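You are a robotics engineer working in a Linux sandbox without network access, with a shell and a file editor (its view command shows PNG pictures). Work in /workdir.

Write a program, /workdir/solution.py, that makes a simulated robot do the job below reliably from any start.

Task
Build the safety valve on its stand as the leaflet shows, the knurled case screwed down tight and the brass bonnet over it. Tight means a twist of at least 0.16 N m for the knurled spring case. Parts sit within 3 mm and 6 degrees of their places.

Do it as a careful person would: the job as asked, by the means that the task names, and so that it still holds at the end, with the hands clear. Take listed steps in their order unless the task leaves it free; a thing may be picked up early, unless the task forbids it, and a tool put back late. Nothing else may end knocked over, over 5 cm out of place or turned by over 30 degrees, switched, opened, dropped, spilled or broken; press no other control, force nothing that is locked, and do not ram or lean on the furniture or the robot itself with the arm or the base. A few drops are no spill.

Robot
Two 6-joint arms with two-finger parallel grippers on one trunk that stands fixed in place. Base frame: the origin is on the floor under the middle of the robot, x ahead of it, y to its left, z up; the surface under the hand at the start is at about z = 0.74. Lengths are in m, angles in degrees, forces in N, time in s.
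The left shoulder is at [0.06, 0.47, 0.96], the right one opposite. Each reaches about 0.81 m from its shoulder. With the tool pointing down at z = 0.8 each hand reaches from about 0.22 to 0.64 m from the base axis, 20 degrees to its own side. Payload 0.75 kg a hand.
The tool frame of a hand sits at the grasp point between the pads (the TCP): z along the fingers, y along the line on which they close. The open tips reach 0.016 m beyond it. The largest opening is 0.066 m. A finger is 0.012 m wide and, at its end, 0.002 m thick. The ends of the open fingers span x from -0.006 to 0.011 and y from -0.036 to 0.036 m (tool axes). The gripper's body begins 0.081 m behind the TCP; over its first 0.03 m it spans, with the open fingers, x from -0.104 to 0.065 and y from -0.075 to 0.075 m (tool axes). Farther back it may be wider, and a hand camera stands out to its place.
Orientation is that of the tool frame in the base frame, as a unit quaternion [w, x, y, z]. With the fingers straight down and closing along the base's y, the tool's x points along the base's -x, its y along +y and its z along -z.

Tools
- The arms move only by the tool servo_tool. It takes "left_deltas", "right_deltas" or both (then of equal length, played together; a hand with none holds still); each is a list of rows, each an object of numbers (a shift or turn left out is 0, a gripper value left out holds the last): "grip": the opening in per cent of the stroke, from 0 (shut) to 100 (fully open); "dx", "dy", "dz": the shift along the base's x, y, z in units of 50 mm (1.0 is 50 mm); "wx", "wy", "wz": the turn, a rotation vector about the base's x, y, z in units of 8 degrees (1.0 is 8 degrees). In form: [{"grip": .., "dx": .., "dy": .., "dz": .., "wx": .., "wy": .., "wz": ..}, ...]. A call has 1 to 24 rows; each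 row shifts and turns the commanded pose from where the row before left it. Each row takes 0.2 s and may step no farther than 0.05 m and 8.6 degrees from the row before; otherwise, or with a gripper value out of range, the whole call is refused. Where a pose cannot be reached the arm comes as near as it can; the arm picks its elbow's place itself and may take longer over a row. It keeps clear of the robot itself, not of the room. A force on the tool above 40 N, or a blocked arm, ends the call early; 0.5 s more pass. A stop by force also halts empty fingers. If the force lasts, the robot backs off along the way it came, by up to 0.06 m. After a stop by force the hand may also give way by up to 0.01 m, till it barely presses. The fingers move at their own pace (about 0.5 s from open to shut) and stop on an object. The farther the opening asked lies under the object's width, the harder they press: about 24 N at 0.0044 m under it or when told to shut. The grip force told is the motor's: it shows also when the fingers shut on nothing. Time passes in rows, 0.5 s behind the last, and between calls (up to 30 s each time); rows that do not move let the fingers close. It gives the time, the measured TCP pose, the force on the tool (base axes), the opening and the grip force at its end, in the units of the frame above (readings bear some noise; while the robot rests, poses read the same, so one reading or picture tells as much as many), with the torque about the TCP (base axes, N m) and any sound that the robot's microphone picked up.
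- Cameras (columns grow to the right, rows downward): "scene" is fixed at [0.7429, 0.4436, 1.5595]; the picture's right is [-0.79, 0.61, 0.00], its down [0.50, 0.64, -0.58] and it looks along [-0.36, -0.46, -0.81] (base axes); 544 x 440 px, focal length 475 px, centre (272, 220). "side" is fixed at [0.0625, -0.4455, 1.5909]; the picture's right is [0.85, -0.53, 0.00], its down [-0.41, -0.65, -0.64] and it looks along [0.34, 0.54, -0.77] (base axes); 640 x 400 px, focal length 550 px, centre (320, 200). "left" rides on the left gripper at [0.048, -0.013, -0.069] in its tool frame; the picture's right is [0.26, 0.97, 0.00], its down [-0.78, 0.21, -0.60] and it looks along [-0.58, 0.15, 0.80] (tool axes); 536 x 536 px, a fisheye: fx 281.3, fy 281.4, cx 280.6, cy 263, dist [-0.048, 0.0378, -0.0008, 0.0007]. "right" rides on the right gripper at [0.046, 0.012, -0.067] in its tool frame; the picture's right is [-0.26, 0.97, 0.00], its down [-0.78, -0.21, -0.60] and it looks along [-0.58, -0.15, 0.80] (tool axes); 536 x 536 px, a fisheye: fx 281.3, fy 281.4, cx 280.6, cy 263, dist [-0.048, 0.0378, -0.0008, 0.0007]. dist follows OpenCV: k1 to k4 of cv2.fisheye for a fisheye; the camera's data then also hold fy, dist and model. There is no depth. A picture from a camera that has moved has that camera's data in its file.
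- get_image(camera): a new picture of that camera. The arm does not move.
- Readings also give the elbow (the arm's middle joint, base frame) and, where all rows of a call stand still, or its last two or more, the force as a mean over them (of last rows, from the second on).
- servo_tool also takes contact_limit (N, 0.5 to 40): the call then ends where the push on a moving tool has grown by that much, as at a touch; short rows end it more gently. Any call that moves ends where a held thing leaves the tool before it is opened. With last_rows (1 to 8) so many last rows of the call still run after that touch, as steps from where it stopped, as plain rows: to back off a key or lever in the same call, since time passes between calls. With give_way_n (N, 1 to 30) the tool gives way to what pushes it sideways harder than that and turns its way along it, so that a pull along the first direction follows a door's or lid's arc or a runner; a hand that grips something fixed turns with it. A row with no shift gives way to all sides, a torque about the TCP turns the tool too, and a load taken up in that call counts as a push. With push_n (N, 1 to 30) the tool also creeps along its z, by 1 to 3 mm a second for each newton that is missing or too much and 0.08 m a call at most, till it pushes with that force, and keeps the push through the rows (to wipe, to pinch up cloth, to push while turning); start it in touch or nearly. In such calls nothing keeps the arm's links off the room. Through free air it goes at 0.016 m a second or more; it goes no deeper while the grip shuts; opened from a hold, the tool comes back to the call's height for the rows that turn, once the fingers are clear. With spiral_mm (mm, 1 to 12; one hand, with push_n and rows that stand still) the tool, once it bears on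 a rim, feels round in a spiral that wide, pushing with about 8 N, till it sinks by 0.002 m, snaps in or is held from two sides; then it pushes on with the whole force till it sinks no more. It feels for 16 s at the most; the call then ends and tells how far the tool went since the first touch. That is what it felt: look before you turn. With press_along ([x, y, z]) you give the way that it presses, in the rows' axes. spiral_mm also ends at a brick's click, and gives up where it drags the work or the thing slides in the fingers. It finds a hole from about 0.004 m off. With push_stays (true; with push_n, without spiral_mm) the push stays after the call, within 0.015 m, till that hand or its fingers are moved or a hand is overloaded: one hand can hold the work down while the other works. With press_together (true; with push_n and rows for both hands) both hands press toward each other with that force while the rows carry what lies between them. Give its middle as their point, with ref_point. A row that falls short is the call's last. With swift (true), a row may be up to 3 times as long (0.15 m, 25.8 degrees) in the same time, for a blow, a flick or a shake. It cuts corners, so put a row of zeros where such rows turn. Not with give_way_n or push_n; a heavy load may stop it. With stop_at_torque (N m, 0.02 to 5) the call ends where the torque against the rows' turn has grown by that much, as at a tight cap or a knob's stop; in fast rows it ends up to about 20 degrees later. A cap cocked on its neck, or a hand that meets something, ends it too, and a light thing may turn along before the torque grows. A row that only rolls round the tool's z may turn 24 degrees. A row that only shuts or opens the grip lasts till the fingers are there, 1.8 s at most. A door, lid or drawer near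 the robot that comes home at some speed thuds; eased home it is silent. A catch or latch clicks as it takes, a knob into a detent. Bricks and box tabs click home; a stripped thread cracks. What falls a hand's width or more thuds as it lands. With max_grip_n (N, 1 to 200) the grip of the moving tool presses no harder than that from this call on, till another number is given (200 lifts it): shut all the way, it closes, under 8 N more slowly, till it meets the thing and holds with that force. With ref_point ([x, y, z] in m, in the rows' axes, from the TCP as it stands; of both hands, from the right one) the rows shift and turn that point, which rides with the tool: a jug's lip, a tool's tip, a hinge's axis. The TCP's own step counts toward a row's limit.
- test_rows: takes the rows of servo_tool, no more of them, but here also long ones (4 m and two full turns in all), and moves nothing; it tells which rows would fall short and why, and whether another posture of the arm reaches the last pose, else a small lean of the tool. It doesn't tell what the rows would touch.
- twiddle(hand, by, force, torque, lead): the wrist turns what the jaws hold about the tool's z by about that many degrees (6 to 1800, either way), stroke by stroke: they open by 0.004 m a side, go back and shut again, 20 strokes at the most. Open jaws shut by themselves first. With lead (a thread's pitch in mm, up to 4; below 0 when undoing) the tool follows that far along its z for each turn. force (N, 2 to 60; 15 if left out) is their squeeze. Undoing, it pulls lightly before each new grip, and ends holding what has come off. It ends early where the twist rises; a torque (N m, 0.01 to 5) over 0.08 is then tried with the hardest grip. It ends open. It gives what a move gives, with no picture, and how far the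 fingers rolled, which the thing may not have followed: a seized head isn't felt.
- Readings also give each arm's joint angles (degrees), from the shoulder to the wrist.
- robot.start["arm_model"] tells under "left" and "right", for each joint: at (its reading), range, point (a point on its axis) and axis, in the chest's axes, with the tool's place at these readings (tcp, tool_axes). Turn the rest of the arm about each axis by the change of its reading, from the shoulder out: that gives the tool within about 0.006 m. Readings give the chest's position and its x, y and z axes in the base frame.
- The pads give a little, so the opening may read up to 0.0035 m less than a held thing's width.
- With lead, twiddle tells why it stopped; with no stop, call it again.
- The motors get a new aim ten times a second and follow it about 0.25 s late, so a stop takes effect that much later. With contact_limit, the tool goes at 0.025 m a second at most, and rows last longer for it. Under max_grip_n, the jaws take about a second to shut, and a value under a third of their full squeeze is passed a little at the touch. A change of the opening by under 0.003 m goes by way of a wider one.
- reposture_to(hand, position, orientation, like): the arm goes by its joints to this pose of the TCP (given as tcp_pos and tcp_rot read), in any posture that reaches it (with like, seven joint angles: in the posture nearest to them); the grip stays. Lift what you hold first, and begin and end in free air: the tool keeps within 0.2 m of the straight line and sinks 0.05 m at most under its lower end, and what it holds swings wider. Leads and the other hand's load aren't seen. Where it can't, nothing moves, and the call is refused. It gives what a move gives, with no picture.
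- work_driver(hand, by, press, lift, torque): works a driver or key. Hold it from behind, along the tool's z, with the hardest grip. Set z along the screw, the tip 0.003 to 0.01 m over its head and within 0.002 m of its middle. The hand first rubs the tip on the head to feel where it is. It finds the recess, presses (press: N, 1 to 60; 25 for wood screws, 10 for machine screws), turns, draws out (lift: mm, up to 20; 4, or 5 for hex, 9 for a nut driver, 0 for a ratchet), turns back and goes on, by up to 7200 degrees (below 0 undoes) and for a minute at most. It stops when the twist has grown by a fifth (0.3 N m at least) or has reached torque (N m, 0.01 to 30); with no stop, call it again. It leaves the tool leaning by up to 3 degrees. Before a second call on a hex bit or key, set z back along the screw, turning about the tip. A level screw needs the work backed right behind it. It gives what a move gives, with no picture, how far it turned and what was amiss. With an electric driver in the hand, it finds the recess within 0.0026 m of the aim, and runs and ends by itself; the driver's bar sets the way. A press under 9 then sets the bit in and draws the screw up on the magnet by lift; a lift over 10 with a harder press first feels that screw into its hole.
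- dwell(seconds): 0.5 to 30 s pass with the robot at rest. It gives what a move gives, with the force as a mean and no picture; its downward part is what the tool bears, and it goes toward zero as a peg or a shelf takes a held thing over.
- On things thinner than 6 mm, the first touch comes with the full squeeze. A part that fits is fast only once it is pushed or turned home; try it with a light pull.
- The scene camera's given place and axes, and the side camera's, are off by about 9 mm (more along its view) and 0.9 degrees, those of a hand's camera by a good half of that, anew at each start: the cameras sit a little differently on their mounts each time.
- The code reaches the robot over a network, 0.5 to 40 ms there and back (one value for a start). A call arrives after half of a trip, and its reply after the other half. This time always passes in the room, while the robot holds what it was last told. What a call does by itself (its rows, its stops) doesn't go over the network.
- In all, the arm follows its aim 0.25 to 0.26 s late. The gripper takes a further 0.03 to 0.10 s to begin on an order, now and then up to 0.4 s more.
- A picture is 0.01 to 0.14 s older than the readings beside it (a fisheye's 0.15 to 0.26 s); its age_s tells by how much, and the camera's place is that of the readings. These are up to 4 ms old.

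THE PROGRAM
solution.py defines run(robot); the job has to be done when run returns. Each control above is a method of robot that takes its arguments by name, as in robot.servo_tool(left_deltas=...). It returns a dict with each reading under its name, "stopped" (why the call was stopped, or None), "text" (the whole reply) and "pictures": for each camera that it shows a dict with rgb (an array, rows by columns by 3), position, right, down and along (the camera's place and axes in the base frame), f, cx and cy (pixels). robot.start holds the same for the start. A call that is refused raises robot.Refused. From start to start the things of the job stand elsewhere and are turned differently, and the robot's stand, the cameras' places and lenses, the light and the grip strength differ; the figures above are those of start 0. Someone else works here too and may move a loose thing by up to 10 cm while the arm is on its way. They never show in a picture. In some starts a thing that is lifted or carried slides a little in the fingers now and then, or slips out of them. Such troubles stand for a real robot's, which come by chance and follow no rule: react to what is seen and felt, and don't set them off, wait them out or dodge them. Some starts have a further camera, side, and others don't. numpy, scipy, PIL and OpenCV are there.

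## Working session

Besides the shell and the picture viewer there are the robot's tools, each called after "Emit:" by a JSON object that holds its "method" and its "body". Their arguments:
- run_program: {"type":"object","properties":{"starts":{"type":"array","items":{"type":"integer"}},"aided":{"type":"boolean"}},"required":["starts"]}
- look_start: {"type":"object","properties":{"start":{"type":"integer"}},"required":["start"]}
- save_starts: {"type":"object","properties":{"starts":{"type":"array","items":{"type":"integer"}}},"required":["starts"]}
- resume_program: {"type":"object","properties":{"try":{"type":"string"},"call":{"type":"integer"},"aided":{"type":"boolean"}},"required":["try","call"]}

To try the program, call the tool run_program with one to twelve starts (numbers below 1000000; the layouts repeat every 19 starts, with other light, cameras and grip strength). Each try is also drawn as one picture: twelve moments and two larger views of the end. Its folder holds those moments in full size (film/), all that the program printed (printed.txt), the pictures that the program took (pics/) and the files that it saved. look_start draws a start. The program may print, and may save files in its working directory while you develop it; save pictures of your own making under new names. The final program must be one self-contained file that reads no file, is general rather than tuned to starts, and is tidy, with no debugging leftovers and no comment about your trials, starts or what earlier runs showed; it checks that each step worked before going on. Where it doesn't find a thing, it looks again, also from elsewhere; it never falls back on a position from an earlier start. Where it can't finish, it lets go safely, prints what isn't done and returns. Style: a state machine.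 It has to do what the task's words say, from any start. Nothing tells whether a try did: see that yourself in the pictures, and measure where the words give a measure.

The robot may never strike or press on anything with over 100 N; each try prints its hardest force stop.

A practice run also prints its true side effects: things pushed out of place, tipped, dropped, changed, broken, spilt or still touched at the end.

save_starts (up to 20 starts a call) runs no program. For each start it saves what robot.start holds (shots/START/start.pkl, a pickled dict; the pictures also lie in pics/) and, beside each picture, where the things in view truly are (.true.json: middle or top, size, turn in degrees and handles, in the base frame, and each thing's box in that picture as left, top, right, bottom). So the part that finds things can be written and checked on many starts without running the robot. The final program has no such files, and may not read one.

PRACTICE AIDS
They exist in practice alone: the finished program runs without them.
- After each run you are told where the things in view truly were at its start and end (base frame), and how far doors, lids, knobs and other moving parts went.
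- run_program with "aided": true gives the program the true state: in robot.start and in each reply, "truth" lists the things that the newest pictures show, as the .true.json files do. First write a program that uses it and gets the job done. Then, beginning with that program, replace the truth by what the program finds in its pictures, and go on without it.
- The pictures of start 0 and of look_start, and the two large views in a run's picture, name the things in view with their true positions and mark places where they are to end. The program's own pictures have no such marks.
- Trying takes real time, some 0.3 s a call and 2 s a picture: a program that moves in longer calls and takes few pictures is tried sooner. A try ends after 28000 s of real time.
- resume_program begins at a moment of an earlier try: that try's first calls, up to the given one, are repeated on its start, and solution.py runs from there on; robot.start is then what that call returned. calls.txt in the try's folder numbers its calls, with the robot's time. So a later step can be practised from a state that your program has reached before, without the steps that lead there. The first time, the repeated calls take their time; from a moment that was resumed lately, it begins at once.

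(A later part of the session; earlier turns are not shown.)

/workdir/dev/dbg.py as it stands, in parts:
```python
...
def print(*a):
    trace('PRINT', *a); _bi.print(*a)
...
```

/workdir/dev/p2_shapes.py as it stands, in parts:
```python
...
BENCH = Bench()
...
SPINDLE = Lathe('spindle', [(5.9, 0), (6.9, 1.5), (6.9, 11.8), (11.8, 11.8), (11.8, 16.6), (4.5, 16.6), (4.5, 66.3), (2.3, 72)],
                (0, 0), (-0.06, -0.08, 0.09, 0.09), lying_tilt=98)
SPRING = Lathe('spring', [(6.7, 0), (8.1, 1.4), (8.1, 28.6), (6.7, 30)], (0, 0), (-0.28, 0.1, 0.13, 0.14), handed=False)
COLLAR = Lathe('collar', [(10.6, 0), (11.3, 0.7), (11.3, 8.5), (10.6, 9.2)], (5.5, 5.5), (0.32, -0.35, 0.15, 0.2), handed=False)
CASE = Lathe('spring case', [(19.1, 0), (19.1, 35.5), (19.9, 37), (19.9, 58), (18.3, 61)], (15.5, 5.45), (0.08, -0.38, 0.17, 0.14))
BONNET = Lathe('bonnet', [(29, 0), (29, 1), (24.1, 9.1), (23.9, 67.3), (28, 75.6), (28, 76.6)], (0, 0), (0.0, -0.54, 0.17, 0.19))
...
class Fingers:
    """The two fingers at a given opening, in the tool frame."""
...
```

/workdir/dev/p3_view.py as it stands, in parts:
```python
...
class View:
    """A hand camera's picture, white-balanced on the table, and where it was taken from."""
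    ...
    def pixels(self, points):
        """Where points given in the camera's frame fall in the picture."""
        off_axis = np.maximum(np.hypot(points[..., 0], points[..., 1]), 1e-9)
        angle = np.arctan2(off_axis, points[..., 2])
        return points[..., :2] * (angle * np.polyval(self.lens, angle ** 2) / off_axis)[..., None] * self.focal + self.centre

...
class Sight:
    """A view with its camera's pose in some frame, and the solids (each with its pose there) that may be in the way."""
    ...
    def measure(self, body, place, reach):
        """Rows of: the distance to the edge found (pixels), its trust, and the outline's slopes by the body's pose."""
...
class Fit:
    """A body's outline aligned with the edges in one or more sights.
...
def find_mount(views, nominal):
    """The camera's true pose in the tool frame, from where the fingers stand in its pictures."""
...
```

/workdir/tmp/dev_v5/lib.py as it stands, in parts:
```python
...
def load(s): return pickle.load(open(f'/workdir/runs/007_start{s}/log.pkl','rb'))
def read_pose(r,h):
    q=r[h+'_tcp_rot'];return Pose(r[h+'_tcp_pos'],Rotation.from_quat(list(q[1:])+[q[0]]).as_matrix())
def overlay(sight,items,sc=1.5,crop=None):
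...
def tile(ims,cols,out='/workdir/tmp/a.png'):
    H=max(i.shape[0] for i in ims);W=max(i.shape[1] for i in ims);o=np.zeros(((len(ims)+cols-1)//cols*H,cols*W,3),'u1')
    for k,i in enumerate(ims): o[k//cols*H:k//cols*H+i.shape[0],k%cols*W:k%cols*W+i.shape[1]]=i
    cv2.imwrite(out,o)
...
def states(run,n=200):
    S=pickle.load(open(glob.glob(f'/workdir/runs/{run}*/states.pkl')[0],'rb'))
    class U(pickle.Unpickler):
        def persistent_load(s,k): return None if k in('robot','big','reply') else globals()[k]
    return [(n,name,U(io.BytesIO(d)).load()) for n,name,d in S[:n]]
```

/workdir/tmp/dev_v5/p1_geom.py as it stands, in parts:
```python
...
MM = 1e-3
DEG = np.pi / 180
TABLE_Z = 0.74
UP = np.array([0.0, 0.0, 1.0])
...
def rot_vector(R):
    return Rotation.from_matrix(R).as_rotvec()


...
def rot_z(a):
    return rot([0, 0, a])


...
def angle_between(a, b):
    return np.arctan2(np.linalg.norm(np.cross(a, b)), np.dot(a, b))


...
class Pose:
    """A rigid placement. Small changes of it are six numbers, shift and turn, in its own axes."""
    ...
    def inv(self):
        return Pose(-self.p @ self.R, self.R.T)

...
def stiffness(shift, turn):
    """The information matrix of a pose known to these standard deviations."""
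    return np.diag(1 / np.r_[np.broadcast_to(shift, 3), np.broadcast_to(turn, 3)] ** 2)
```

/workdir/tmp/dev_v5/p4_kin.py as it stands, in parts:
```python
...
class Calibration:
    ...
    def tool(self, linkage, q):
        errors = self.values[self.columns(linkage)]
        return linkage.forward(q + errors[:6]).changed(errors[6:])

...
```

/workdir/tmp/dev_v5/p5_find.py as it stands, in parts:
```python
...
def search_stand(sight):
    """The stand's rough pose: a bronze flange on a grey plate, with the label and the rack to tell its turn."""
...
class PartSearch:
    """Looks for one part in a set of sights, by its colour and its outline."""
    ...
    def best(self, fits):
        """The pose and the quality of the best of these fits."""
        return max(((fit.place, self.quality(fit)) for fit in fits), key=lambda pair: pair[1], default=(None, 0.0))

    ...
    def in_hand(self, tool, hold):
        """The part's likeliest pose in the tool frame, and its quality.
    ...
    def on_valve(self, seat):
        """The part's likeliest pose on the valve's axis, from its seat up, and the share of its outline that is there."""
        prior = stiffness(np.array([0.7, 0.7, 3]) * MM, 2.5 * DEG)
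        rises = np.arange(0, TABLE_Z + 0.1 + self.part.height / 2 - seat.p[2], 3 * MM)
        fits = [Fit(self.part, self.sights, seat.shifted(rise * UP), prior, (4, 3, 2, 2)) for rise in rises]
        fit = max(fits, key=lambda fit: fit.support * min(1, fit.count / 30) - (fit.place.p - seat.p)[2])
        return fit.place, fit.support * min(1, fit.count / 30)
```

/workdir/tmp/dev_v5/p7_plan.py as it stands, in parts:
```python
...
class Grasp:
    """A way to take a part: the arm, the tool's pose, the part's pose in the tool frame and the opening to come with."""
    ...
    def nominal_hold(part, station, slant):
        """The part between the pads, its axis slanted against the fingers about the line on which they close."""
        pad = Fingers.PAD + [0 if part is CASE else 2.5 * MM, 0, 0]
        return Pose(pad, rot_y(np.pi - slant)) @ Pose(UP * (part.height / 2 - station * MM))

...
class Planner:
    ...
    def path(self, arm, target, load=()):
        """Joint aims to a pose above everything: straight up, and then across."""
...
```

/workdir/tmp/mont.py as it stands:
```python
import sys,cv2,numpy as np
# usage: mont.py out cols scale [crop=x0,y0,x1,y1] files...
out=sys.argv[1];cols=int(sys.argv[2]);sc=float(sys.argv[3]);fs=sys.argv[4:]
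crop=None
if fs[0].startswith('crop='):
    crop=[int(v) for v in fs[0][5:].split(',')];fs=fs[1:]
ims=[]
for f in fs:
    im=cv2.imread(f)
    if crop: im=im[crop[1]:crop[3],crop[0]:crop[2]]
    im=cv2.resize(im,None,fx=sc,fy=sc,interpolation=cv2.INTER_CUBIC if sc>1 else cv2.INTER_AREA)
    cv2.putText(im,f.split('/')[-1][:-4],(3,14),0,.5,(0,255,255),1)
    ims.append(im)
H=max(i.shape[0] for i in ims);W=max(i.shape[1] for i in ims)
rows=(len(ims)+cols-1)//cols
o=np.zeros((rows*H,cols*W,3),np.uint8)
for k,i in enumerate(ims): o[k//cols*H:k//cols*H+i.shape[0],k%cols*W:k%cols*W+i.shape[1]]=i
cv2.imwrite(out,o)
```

View /workdir/tmp/a.png

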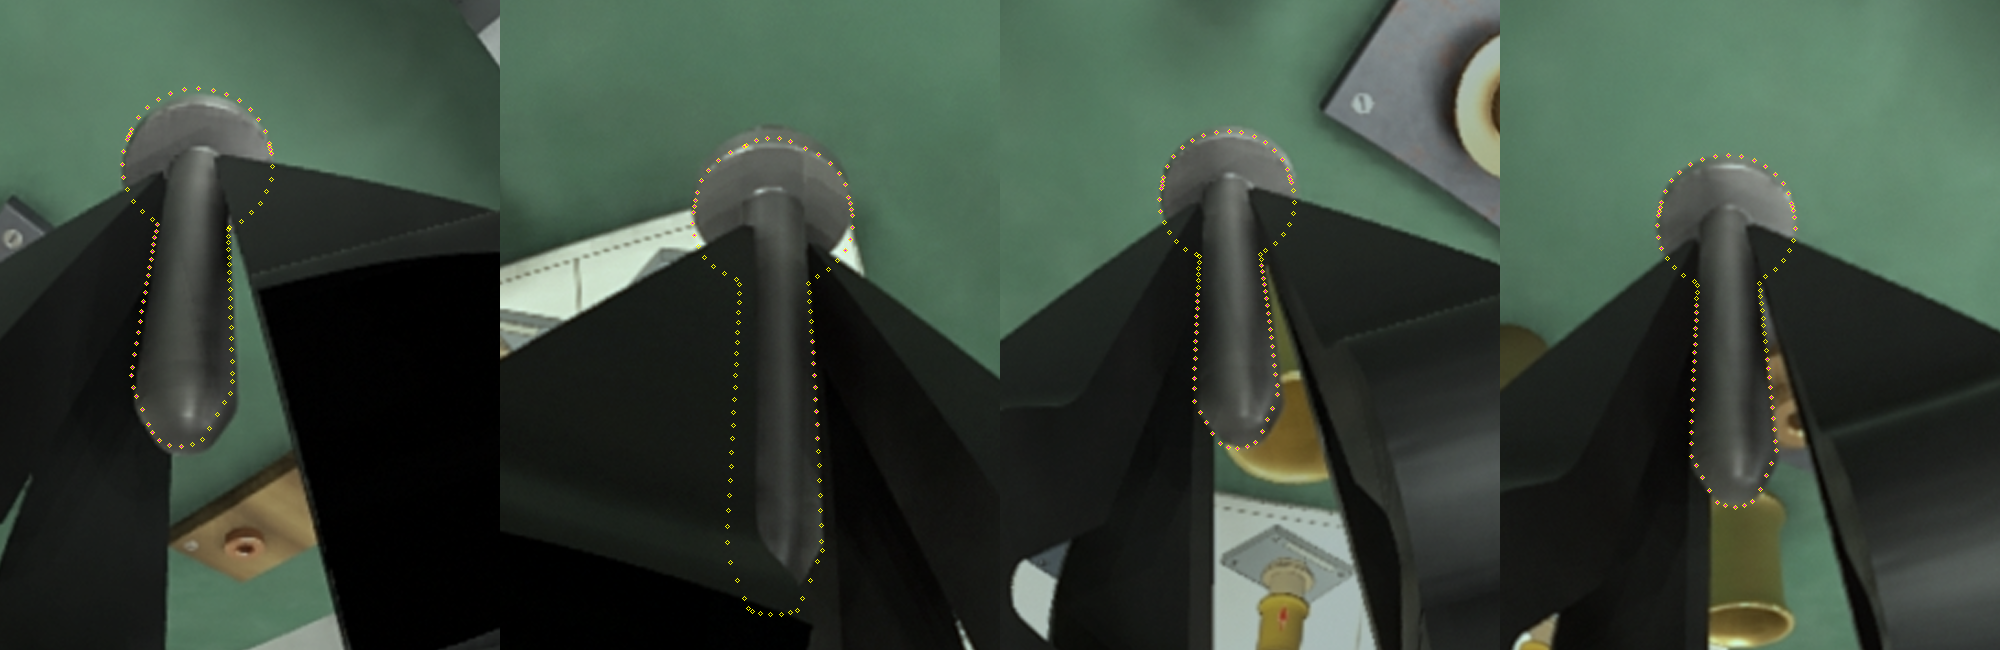

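```bash
cd /workdir; ls runs; cat > tmp/h2.py <<'E'
exec(open('/workdir/dev/lib.py').read())
import os
for run in sorted(os.listdir('runs')):
    if run[:3] not in sys.argv[1:] or not os.path.exists(f'runs/{run}/states.pkl'): continue
    st,L=pickle.load(open(f'runs/{run}/log.pkl','rb'))
    out=[]
    for n,name,d in states(run):
        if name not in('carry','put_aside','insert') or not d['load']: continue
        arm=d['arm'];part,hold=d['load'][0]
        k=max(i for i in range(n) if L[i][0]=='get_image')
        v=View(L[k][2]['pictures'][arm.side],arm.opening)
        s=Sight(v,arm.tool@arm.mount,[(v.fingers,arm.tool)])
        ps=PartSearch(part,[s]); f,q=ps.in_hand(arm.tool,hold)
        out.append(f'{part.name[-6:]}:{q:.2f}')
    print(run,(arm.mount.p*1e3).round(),' '.join(out),flush=True)
E
python3 tmp/h2.py 022 023 025
```

```text
002_start12
003_start0
004_start0
004_start1
005_start0
006_start0
007_start12
007_start16
007_start2
007_start6
008_start2
009_start2
010_start0
011_start0
012_start2
013_start0
014_start0
015_start0
016_start0
017_start2
017_start3
018_start12
018_start2
020_start12
021_start1
021_start13
021_start15
021_start4
021_start5
021_start6
022_start10
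022_start11
022_start14
022_start7
022_start8
022_start9
023_start0
023_start16
023_start17
023_start18
024_start38
024_start39
024_start40
024_start41
024_start42
024_start43
024_start44
024_start45
024_start46
024_start47
024_start48
024_start49
025_start42
025_start43
025_start44
025_start46
022_start10 [ 47.  19. -72.] pindle:0.92 pindle:0.89 spring:0.78 spring:0.85 collar:0.83 collar:0.77 g case:0.90 g case:0.91 bonnet:0.84 bonnet:0.83
022_start11 [ 52.  11. -78.] pindle:0.86 pindle:0.86 spring:0.93 spring:0.82 collar:0.71 collar:0.68 g case:0.89 g case:0.90 bonnet:0.90 bonnet:0.77
022_start14 [ 46.   9. -72.] pindle:0.74 pindle:0.79 spring:0.76 spring:0.89 collar:0.80 collar:0.74 g case:0.90 g case:0.89 bonnet:0.86 bonnet:0.86 bonnet:0.86 bonnet:0.85
022_start7 [ 46.  17. -68.] pindle:0.89 pindle:0.94 spring:0.82 spring:0.84 collar:0.74 collar:0.74 g case:0.84 g case:0.83 bonnet:0.78 bonnet:0.71 bonnet:0.71 bonnet:0.79
022_start8 [ 50.  11. -69.] pindle:0.87 pindle:0.82 spring:0.85 spring:0.79 collar:0.80 collar:0.87 g case:0.89 g case:0.88 bonnet:0.83 bonnet:0.82 bonnet:0.83 bonnet:0.78
022_start9 [ 42.  10. -63.] pindle:0.87 pindle:0.83 spring:0.85 spring:0.87 collar:0.89 collar:0.84 g case:0.86 g case:0.85 bonnet:0.89 bonnet:0.86
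023_start0 [ 53.  14. -80.] pindle:0.92 pindle:0.96 pindle:0.93 pindle:0.85 spring:0.91 spring:0.85 spring:0.81 collar:0.70 collar:0.70 collar:0.72 g case:0.83 g case:0.82 g case:0.88 bonnet:0.87 bonnet:0.81 bonnet:0.77
023_start16 [ 38.  12. -51.] pindle:0.89 pindle:0.89 pindle:0.87 spring:0.79 spring:0.88 spring:0.91 spring:0.93 collar:0.67
023_start17 [ 46.  10. -74.] pindle:0.83 pindle:0.92 pindle:0.89 pindle:0.91 spring:0.77 spring:0.88 spring:0.86 spring:0.82 collar:0.73 collar:0.72 collar:0.75 g case:0.91 g case:0.89 g case:0.86 bonnet:0.89 bonnet:0.87 bonnet:0.45 bonnet:0.88 bonnet:0.89
023_start18 [ 45.  15. -70.] pindle:0.45 pindle:0.84 pindle:0.96 spring:0.75 spring:0.79 collar:0.73 collar:0.74 g case:0.88 g case:0.86 bonnet:0.82 bonnet:0.88 bonnet:0.85
025_start42 [ 49. -18. -75.] pindle:0.88 pindle:0.85 spring:0.60 spring:0.63 collar:0.74 collar:0.73 g case:0.88 g case:0.83 bonnet:0.82 bonnet:0.82
025_start43 [ 54.  18. -80.] pindle:0.70 pindle:0.58 spring:0.75 spring:0.81 collar:0.69 collar:0.72 g case:0.90 g case:0.92 bonnet:0.85 bonnet:0.85
025_start44 [ 37.  13. -66.] pindle:0.87 pindle:0.91 pindle:0.88 pindle:0.83 pindle:0.91 spring:0.80 spring:0.80 collar:0.82 collar:0.81 g case:0.86 g case:0.84
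025_start46 [ 58.  17. -74.] pindle:0.94 pindle:0.93 pindle:0.91 spring:0.92 spring:0.88 collar:0.74 collar:0.75 g case:0.89 g case:0.89
```

```bash
cd /workdir; ls runs/024_start46 runs/024_start46/pics | head -120 | tr '\n' ' '; echo; cat runs/024_start46/printed.txt; grep -n "get_image" runs/024_start46/calls.txt | sed -n 38,75p | cut -c1-120; cat dev/calls.py
```

```text
runs/024_start46: calls.txt film film.png pics printed.txt solution.py  runs/024_start46/pics: 000_left.json 000_left.png 000_right.json 000_right.png 000_scene.json 000_scene.png 000_side.json 000_side.png 007_right.json 007_right.png 010_right.json 010_right.png 014_right.json 014_right.png 018_right.json 018_right.png 022_right.json 022_right.png 025_right.json 025_right.png 030_left.json 030_left.png 034_left.json 034_left.png 037_left.json 037_left.png 041_left.json 041_left.png 045_left.json 045_left.png 048_left.json 048_left.png 052_left.json 052_left.png 055_left.json 055_left.png 059_left.json 059_left.png 064_right.json 064_right.png 069_right.json 069_right.png 079_right.json 079_right.png 083_right.json 083_right.png 090_right.json 090_right.png 100_right.json 100_right.png 105_left.json 105_left.png 111_left.json 111_left.png 122_left.json 122_left.png 126_left.json 126_left.png 140_left.json 140_left.png 143_left.json 143_left.png 149_left.json 149_left.png 155_left.json 155_left.png 159_left.json 159_left.png 162_left.json 162_left.png 165_left.json 165_left.png 171_left.json 171_left.png 183_left.json 183_left.png 186_left.json 186_left.png 197_left.json 197_left.png 201_right.json 201_right.png 207_right.json 207_right.png 224_right.json 224_right.png 227_right.json 227_right.png 233_right.json 233_right.png 246_right.json 246_right.png 249_right.json 249_right.png 253_right.json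 253_right.png 263_right.json 263_right.png 271_right.json 271_right.png 274_right.json 274_right.png 277_right.json 277_right.png 280_right.json 280_right.png 284_right.json 284_right.png 287_right.json 287_right.png 290_right.json 
approach: the collar is not where it was
carry: the right arm was stopped: stopped in row 9 (right hand): the held thing left the tool; the commanded pose is now the measured one
inspect: the spring case is not on the valve
approach: the spring case is not where it was
the spring case is nowhere to be seen
Not done: the spring case is not fitted; the bonnet is not fitted; the spring case is not tight
179:179 274.9 s get_image
195:195 290.9 s get_image
198:198 293.7 s get_image
204:204 300.2 s get_image
216:216 312.8 s get_image
219:219 317.1 s get_image
222:222 319.4 s get_image
232:232 331.1 s get_image
239:239 340.2 s get_image
242:242 344.0 s get_image
245:245 350.4 s get_image
248:248 354.1 s get_image
251:251 358.2 s get_image
254:254 362.4 s get_image
257:257 372.1 s get_image
260:260 375.7 s get_image
263:263 379.2 s get_image
266:266 385.1 s get_image
269:269 388.7 s get_image
272:272 392.2 s get_image
276:276 406.0 s get_image
282:282 411.4 s get_image
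285:285 415.4 s get_image
288:288 419.3 s get_image
291:291 429.2 s get_image
294:294 432.8 s get_image
297:297 436.3 s get_image
300:300 441.9 s get_image
303:303 446.0 s get_image
306:306 450.2 s get_image
309:309 460.3 s get_image
312:312 463.8 s get_image
315:315 467.6 s get_image
318:318 473.6 s get_image
321:321 477.6 s get_image
324:324 481.3 s get_image
327:327 490.0 s get_image
330:330 493.8 s get_image
# usage: calls.py RUN side a b [thing]
exec(open('/workdir/dev/lib.py').read())
run,side,a,b=sys.argv[1],sys.argv[2],int(sys.argv[3]),int(sys.argv[4]);name=sys.argv[5] if len(sys.argv)>5 else None
st,L=pickle.load(open(glob.glob(f'/workdir/runs/{run}/log.pkl')[0],'rb'));base=pickle.load(open(f'/workdir/runs/{run}/states.pkl','rb'))[0][0]
for i,(n,kw,r) in enumerate(L,1+base):
    if not a<=i<=b: continue
    rows=kw.get(side+'_deltas',[]);T=[(t['centre'],t['tilt']) for t in r.get('truth',[]) if name and t['name'].endswith(name)] if n=='get_image' else ''
    snd=[l for l in r['text'].split('\n') if 'sound' in l or 'heard' in l]
    if side+'_tcp_pos' in r: print(i,n[:5],len(rows),rows[0].get('grip','') if rows else '',f't{r["t"]:.1f}',np.array(r[side+'_tcp_pos'])*1e3,'w',r[side+'_gripper_width'],r[side+'_gripper_force'],r[side+'_wrist_force'],(r['stopped'] or '')[:40],T,*snd)
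    else: print(i,n,T)
```

```bash
cd /workdir; cat > tmp/h3.py <<'E'
exec(open('/workdir/dev/lib.py').read())
st,L=pickle.load(open('runs/025_start44/log.pkl','rb'))
v=View(st['pictures']['right'],0.009)
nom=read_pose(st,'right').inv@v.camera
for part,w in((SPINDLE,.009),(SPRING,.016),(COLLAR,.0226),(CASE,.038),(BONNET,.048)):
  for station in Grasp.STATIONS[part]:
    for slant in (-30,-10,0,10,30,90):
        hold=Grasp.nominal_hold(part,station,slant*DEG);v.fingers=Fingers(w-.001)
        c=[len(Sight(v,Pose(np.array(p)*MM,nom.R),[(v.fingers,Pose())]).measure(part,hold,3)) for p in ((36,19,-51),(36,5,-51),(40,19,-57),(37,19,-66),(46,19,-68),(58,19,-81),(52,19,-60))]
        print(part.name,station,slant,c)
E
python3 tmp/h3.py
```

```text
spindle 33 -30 [38, 78, 40, 38, 44, 59, 54]
spindle 33 -10 [30, 68, 34, 25, 40, 52, 50]
spindle 33 0 [29, 66, 38, 21, 45, 49, 50]
spindle 33 10 [37, 61, 40, 27, 42, 48, 53]
spindle 33 30 [41, 20, 42, 34, 41, 31, 47]
spindle 33 90 [43, 54, 43, 43, 43, 45, 44]
spindle 43 -30 [50, 76, 48, 45, 52, 65, 66]
spindle 43 -10 [33, 60, 36, 30, 46, 52, 52]
spindle 43 0 [34, 58, 41, 27, 42, 47, 48]
spindle 43 10 [40, 56, 44, 30, 45, 48, 49]
spindle 43 30 [36, 18, 36, 24, 32, 25, 41]
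spindle 43 90 [32, 50, 32, 31, 32, 41, 34]
spring 13 -30 [28, 39, 31, 26, 35, 31, 34]
spring 13 -10 [33, 37, 31, 27, 32, 31, 32]
spring 13 0 [33, 35, 33, 30, 34, 31, 33]
spring 13 10 [31, 42, 33, 29, 34, 36, 35]
spring 13 30 [30, 26, 33, 24, 41, 46, 37]
spring 13 90 [37, 40, 32, 25, 31, 33, 34]
spring 20 -30 [34, 34, 38, 31, 35, 35, 37]
spring 20 -10 [35, 34, 33, 29, 34, 34, 33]
spring 20 0 [32, 31, 33, 31, 34, 33, 33]
spring 20 10 [30, 37, 33, 29, 34, 36, 35]
spring 20 30 [23, 22, 27, 17, 32, 39, 32]
spring 20 90 [28, 38, 26, 16, 26, 27, 29]
collar 4.6 -30 [44, 42, 44, 43, 46, 44, 47]
collar 4.6 -10 [44, 47, 45, 44, 46, 47, 46]
collar 4.6 0 [43, 49, 44, 43, 46, 48, 47]
collar 4.6 10 [42, 48, 43, 42, 45, 47, 45]
collar 4.6 30 [43, 43, 48, 46, 49, 50, 46]
collar 4.6 90 [42, 43, 43, 43, 44, 45, 45]
spring case 24 -30 [94, 107, 103, 101, 102, 103, 95]
spring case 24 -10 [114, 129, 115, 111, 114, 115, 116]
spring case 24 0 [109, 130, 110, 109, 109, 112, 112]
spring case 24 10 [103, 111, 104, 99, 102, 104, 107]
spring case 24 30 [69, 68, 68, 93, 69, 71, 87]
spring case 24 90 [97, 105, 106, 107, 103, 105, 104]
spring case 46 -30 [102, 120, 122, 121, 121, 120, 103]
spring case 46 -10 [113, 117, 113, 110, 114, 113, 117]
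spring case 46 0 [108, 114, 108, 101, 106, 107, 112]
spring case 46 10 [91, 92, 92, 83, 93, 96, 102]
spring case 46 30 [65, 56, 65, 68, 56, 56, 71]
spring case 46 90 [121, 123, 121, 106, 121, 121, 119]
bonnet 34 -30 [125, 136, 126, 139, 140, 139, 132]
bonnet 34 -10 [124, 133, 125, 117, 122, 124, 127]
bonnet 34 0 [107, 95, 104, 89, 102, 105, 117]
bonnet 34 10 [73, 54, 76, 60, 74, 77, 90]
bonnet 34 30 [62, 59, 62, 62, 62, 62, 62]
bonnet 34 90 [122, 136, 122, 127, 139, 137, 134]
```

```bash
cd /workdir; cd runs/024_start46/pics; python3 /workdir/tmp/mont.py /workdir/tmp/a.png 4 0.9 207_right.png 224_right.png 227_right.png 233_right.png 246_right.png 249_right.png 253_right.png 263_right.png 271_right.png 274_right.png 277_right.png 287_right.png; sed -n 170,250p ../calls.txt | cut -c1-150
```

```text
170 260.7 s get_image
171 265.1 s servo_tool
172 268.7 s servo_tool
173 269.7 s dwell
174 269.7 s get_image
175 270.7 s servo_tool
176 272.5 s servo_tool
177 273.9 s servo_tool
178 274.9 s dwell
179 274.9 s get_image
180 276.0 s servo_tool
181 276.8 s servo_tool
182 277.6 s servo_tool
183 279.1 s servo_tool
184 280.5 s servo_tool
185 281.8 s servo_tool
186 282.7 s servo_tool
187 283.4 s servo_tool
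188 284.2 s servo_tool
189 284.9 s servo_tool
190 285.6 s servo_tool
191 286.4 s servo_tool
192 287.3 s servo_tool
193 289.8 s servo_tool
194 290.9 s dwell
195 290.9 s get_image
196 292.6 s servo_tool
197 293.7 s dwell
198 293.7 s get_image
199 295.1 s servo_tool
200 296.5 s servo_tool
201 297.8 s servo_tool
202 299.2 s servo_tool
203 300.2 s dwell
204 300.2 s get_image
205 301.2 s servo_tool
206 302.1 s servo_tool
207 302.9 s servo_tool
208 303.6 s servo_tool
209 304.3 s servo_tool
210 305.9 s servo_tool
211 306.8 s servo_tool
212 308.5 s servo_tool
213 309.5 s servo_tool
214 311.7 s servo_tool
215 312.7 s dwell
216 312.8 s get_image
217 316.1 s servo_tool
218 317.1 s dwell
219 317.1 s get_image
220 318.4 s servo_tool
221 319.4 s dwell
222 319.4 s get_image
223 320.4 s servo_tool
224 321.8 s servo_tool
225 323.2 s servo_tool
226 324.6 s servo_tool
227 325.5 s servo_tool
228 326.2 s servo_tool
229 327.7 s servo_tool
230 330.1 s servo_tool
231 331.1 s dwell
232 331.1 s get_image
233 333.8 s servo_tool
234 334.5 s servo_tool
235 335.7 s servo_tool
236 336.8 s servo_tool
237 339.2 s servo_tool
238 340.2 s dwell
239 340.2 s get_image
240 342.9 s servo_tool
241 344.0 s dwell
242 344.0 s get_image
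243 349.3 s servo_tool
244 350.3 s dwell
245 350.4 s get_image
246 353.1 s servo_tool
247 354.1 s dwell
248 354.1 s get_image
249 357.2 s servo_tool
250 358.2 s dwell
```

View /workdir/tmp/a.png

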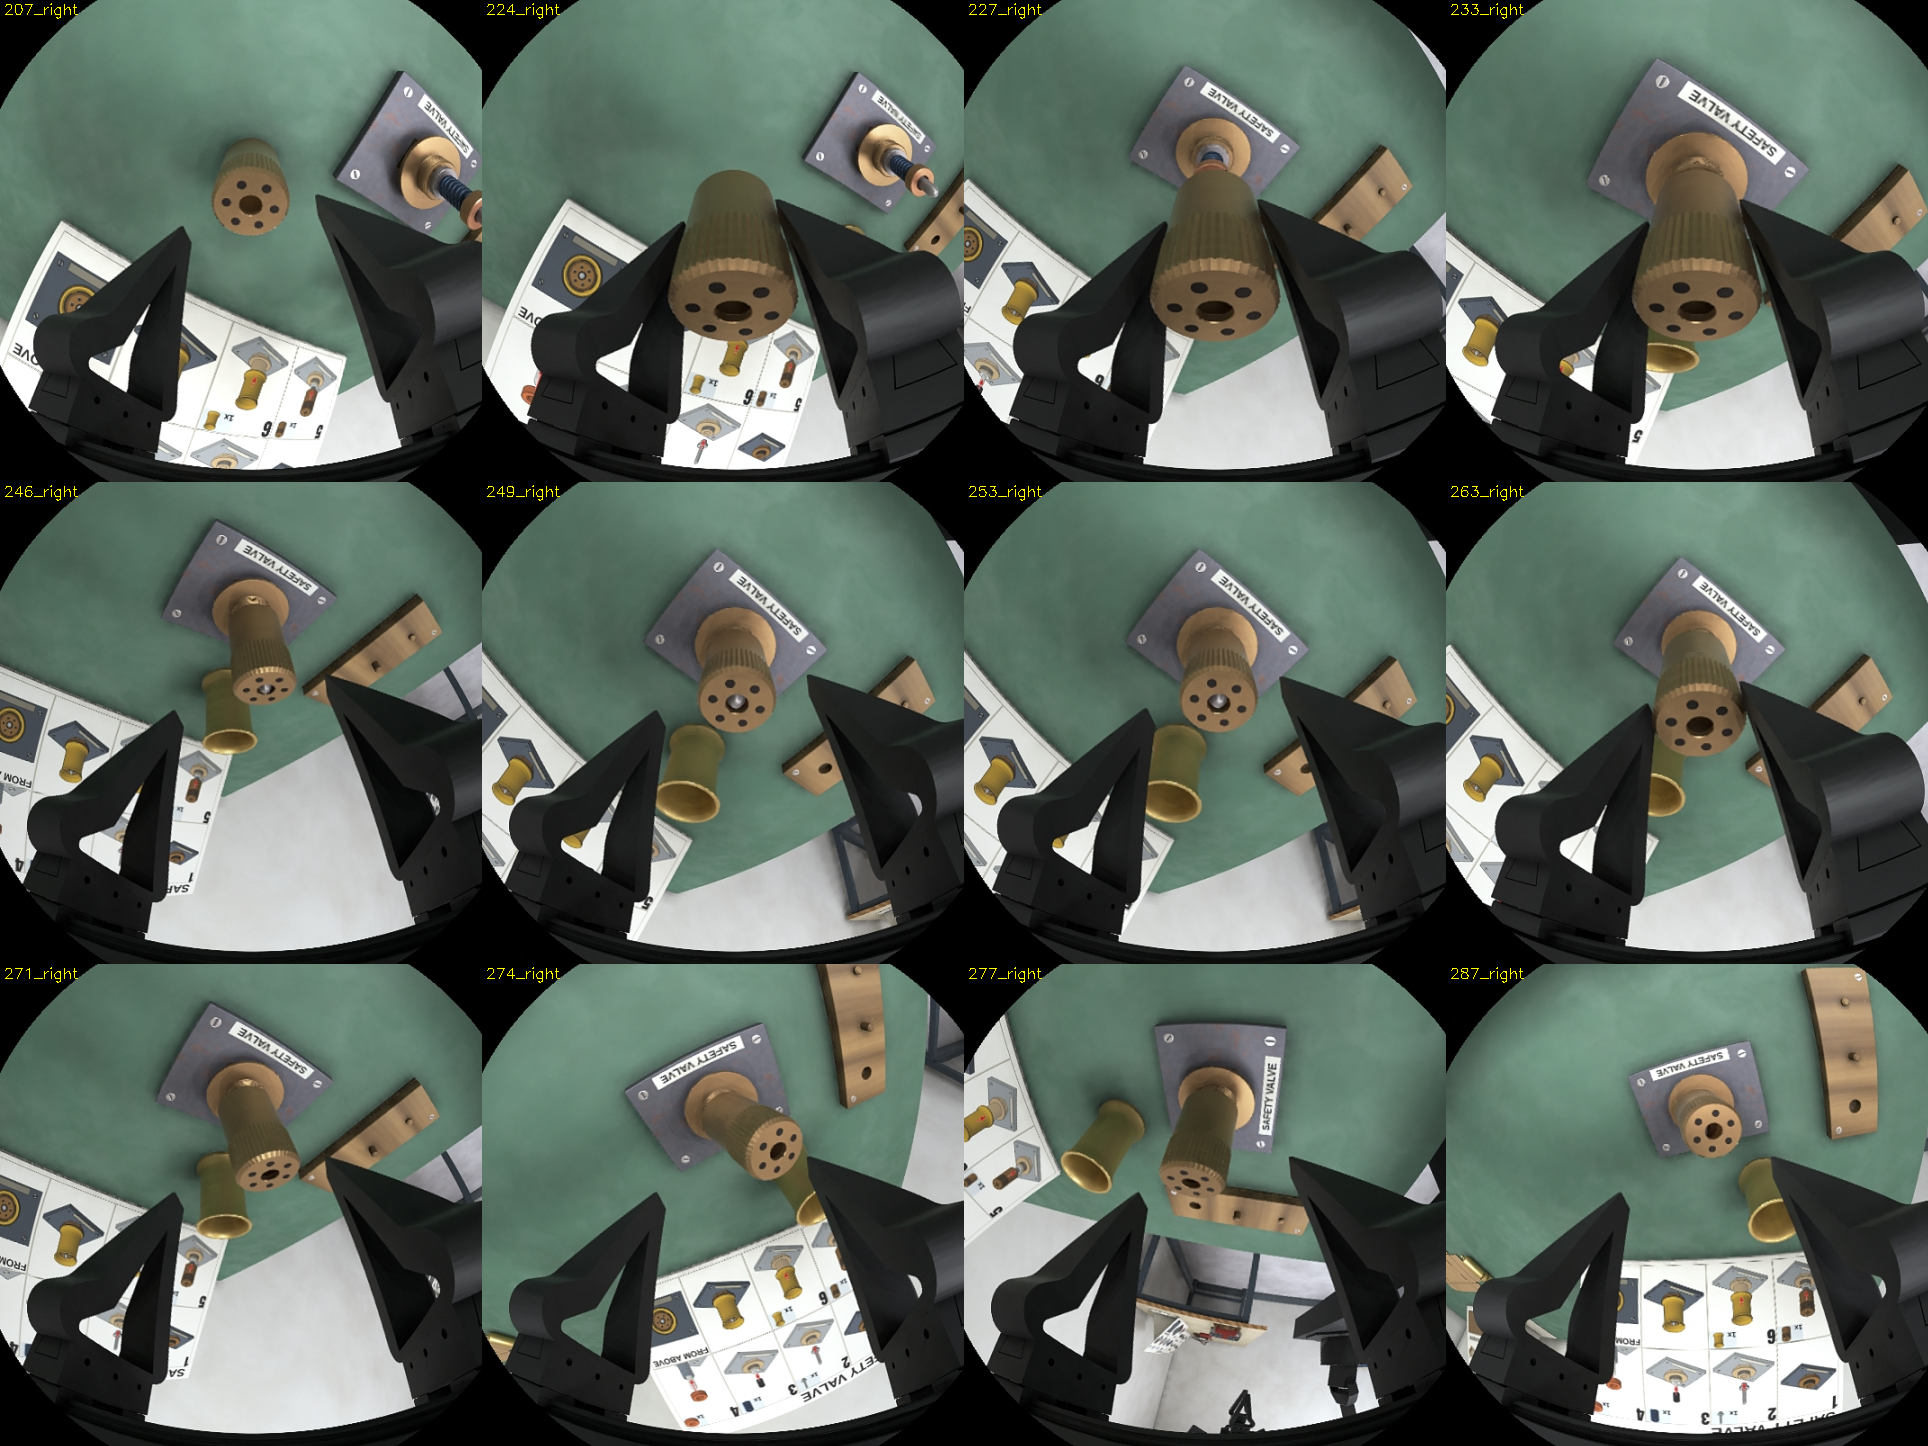

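```bash
cd /workdir; cat runs/024_start46/pics/246_right.json; cat > tmp/off.py <<'E'
exec(open('/workdir/dev/lib.py').read())
from PIL import Image
def offview(run,name,opening=0.066):
    d=json.load(open(f'/workdir/runs/{run}/pics/{name}.json'));d['rgb']=np.array(Image.open(f'/workdir/runs/{run}/pics/{name}.png').convert('RGB'))
    return View(d,opening)
def nominal(side):
    p,r,dn=([.048,-.013,-.069],[.26,.97,0],[-.78,.21,-.6]) if side=='left' else ([.046,.012,-.067],[-.26,.97,0],[-.78,-.21,-.6])
    return Pose(p,Rotation.from_matrix(np.array([r,dn,np.cross(r,dn)]).T).as_matrix())
def offsight(run,name,opening=.066,stand=None,parts=()):
    v=offview(run,name,opening);side=name.split('_')[1];nom=nominal(side)
    mount=find_mount([v],nom) or nom; tool=v.camera@nom.inv;cam=tool@mount
    s=Sight(v,cam,[(v.fingers,tool)])
    rough=search_stand(s); best=None
    for st in (rough,rough@Pose(R=rot_z(np.pi))):
        f=Fit(BENCH,[Sight(v,cam,[(v.fingers,tool)]+[(p,st@pl) for p,pl in parts])],st,stiffness(.01,3*DEG),(12,12,10,10,8,6,4,3,2,2))
        if best is None or f.support>best.support: best=f
    stand=stand or Pose([*rough.p[:2],TABLE_Z],rot_z(rot_vector(best.place.R)[2]))
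    T=stand@best.place.inv
    return Sight(v,T@cam,[(v.fingers,T@tool),(BENCH,stand)]),stand,best.support
E
cat > tmp/c46.py <<'E'
exec(open('/workdir/tmp/off.py').read())
stand=None;ims=[];S={}
for n in ('246','249','253','271','274','277','287'):
    s,stand,sup=offsight('024_start46',n+'_right',stand=stand,parts=[(CASE,Pose(UP*.062))]);S[n]=s
    seat=stand@Pose(UP*(24.2*MM+CASE.height/2))
    pl,q=PartSearch(CASE,[s]).on_valve(seat)
    print(n,f'{sup:.2f} {q:.2f}',(pl.p-seat.p)*1e3,angle_between(pl.axis,UP)/DEG)
    ims.append(overlay(s,[(CASE,pl),(BENCH,stand)],2,(s.view.pixels(s.to_camera(seat.p)),230)))
pickle.dump((S,stand),open('tmp/c46.pkl','wb'))
tile(ims,4)
E
python3 tmp/c46.py
```

```text
{"position": [0.3313, -0.1479, 0.9313], "right": [-0.4737, 0.8656, 0.1622], "down": [0.5467, 0.1446, 0.8248], "along": [0.6905, 0.4793, -0.5417], "f": 281.3, "cx": 280.6, "cy": 263.0, "fy": 281.4, "dist": [-0.048, 0.0378, -0.0008, 0.0007], "model": "fisheye", "age_s": 0.185}246 0.79 0.87 [ 2.5   2.9  11.68] 4.073426803967561
249 0.73 0.57 [ 0.18 -0.81 13.8 ] 1.9626979632490138
253 0.71 0.60 [ 0.37 -0.98 -3.18] 0.7572492459482858
271 0.77 0.46 [ 0.34 -0.64  0.04] 3.2240596062210436
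274 0.80 0.43 [-0.04 -0.44  1.38] 3.0399129318331264
277 0.72 0.59 [-0.67  0.36  9.06] 4.736289005914154
287 0.72 0.43 [0.62 0.33 2.11] 4.02079415338271
```

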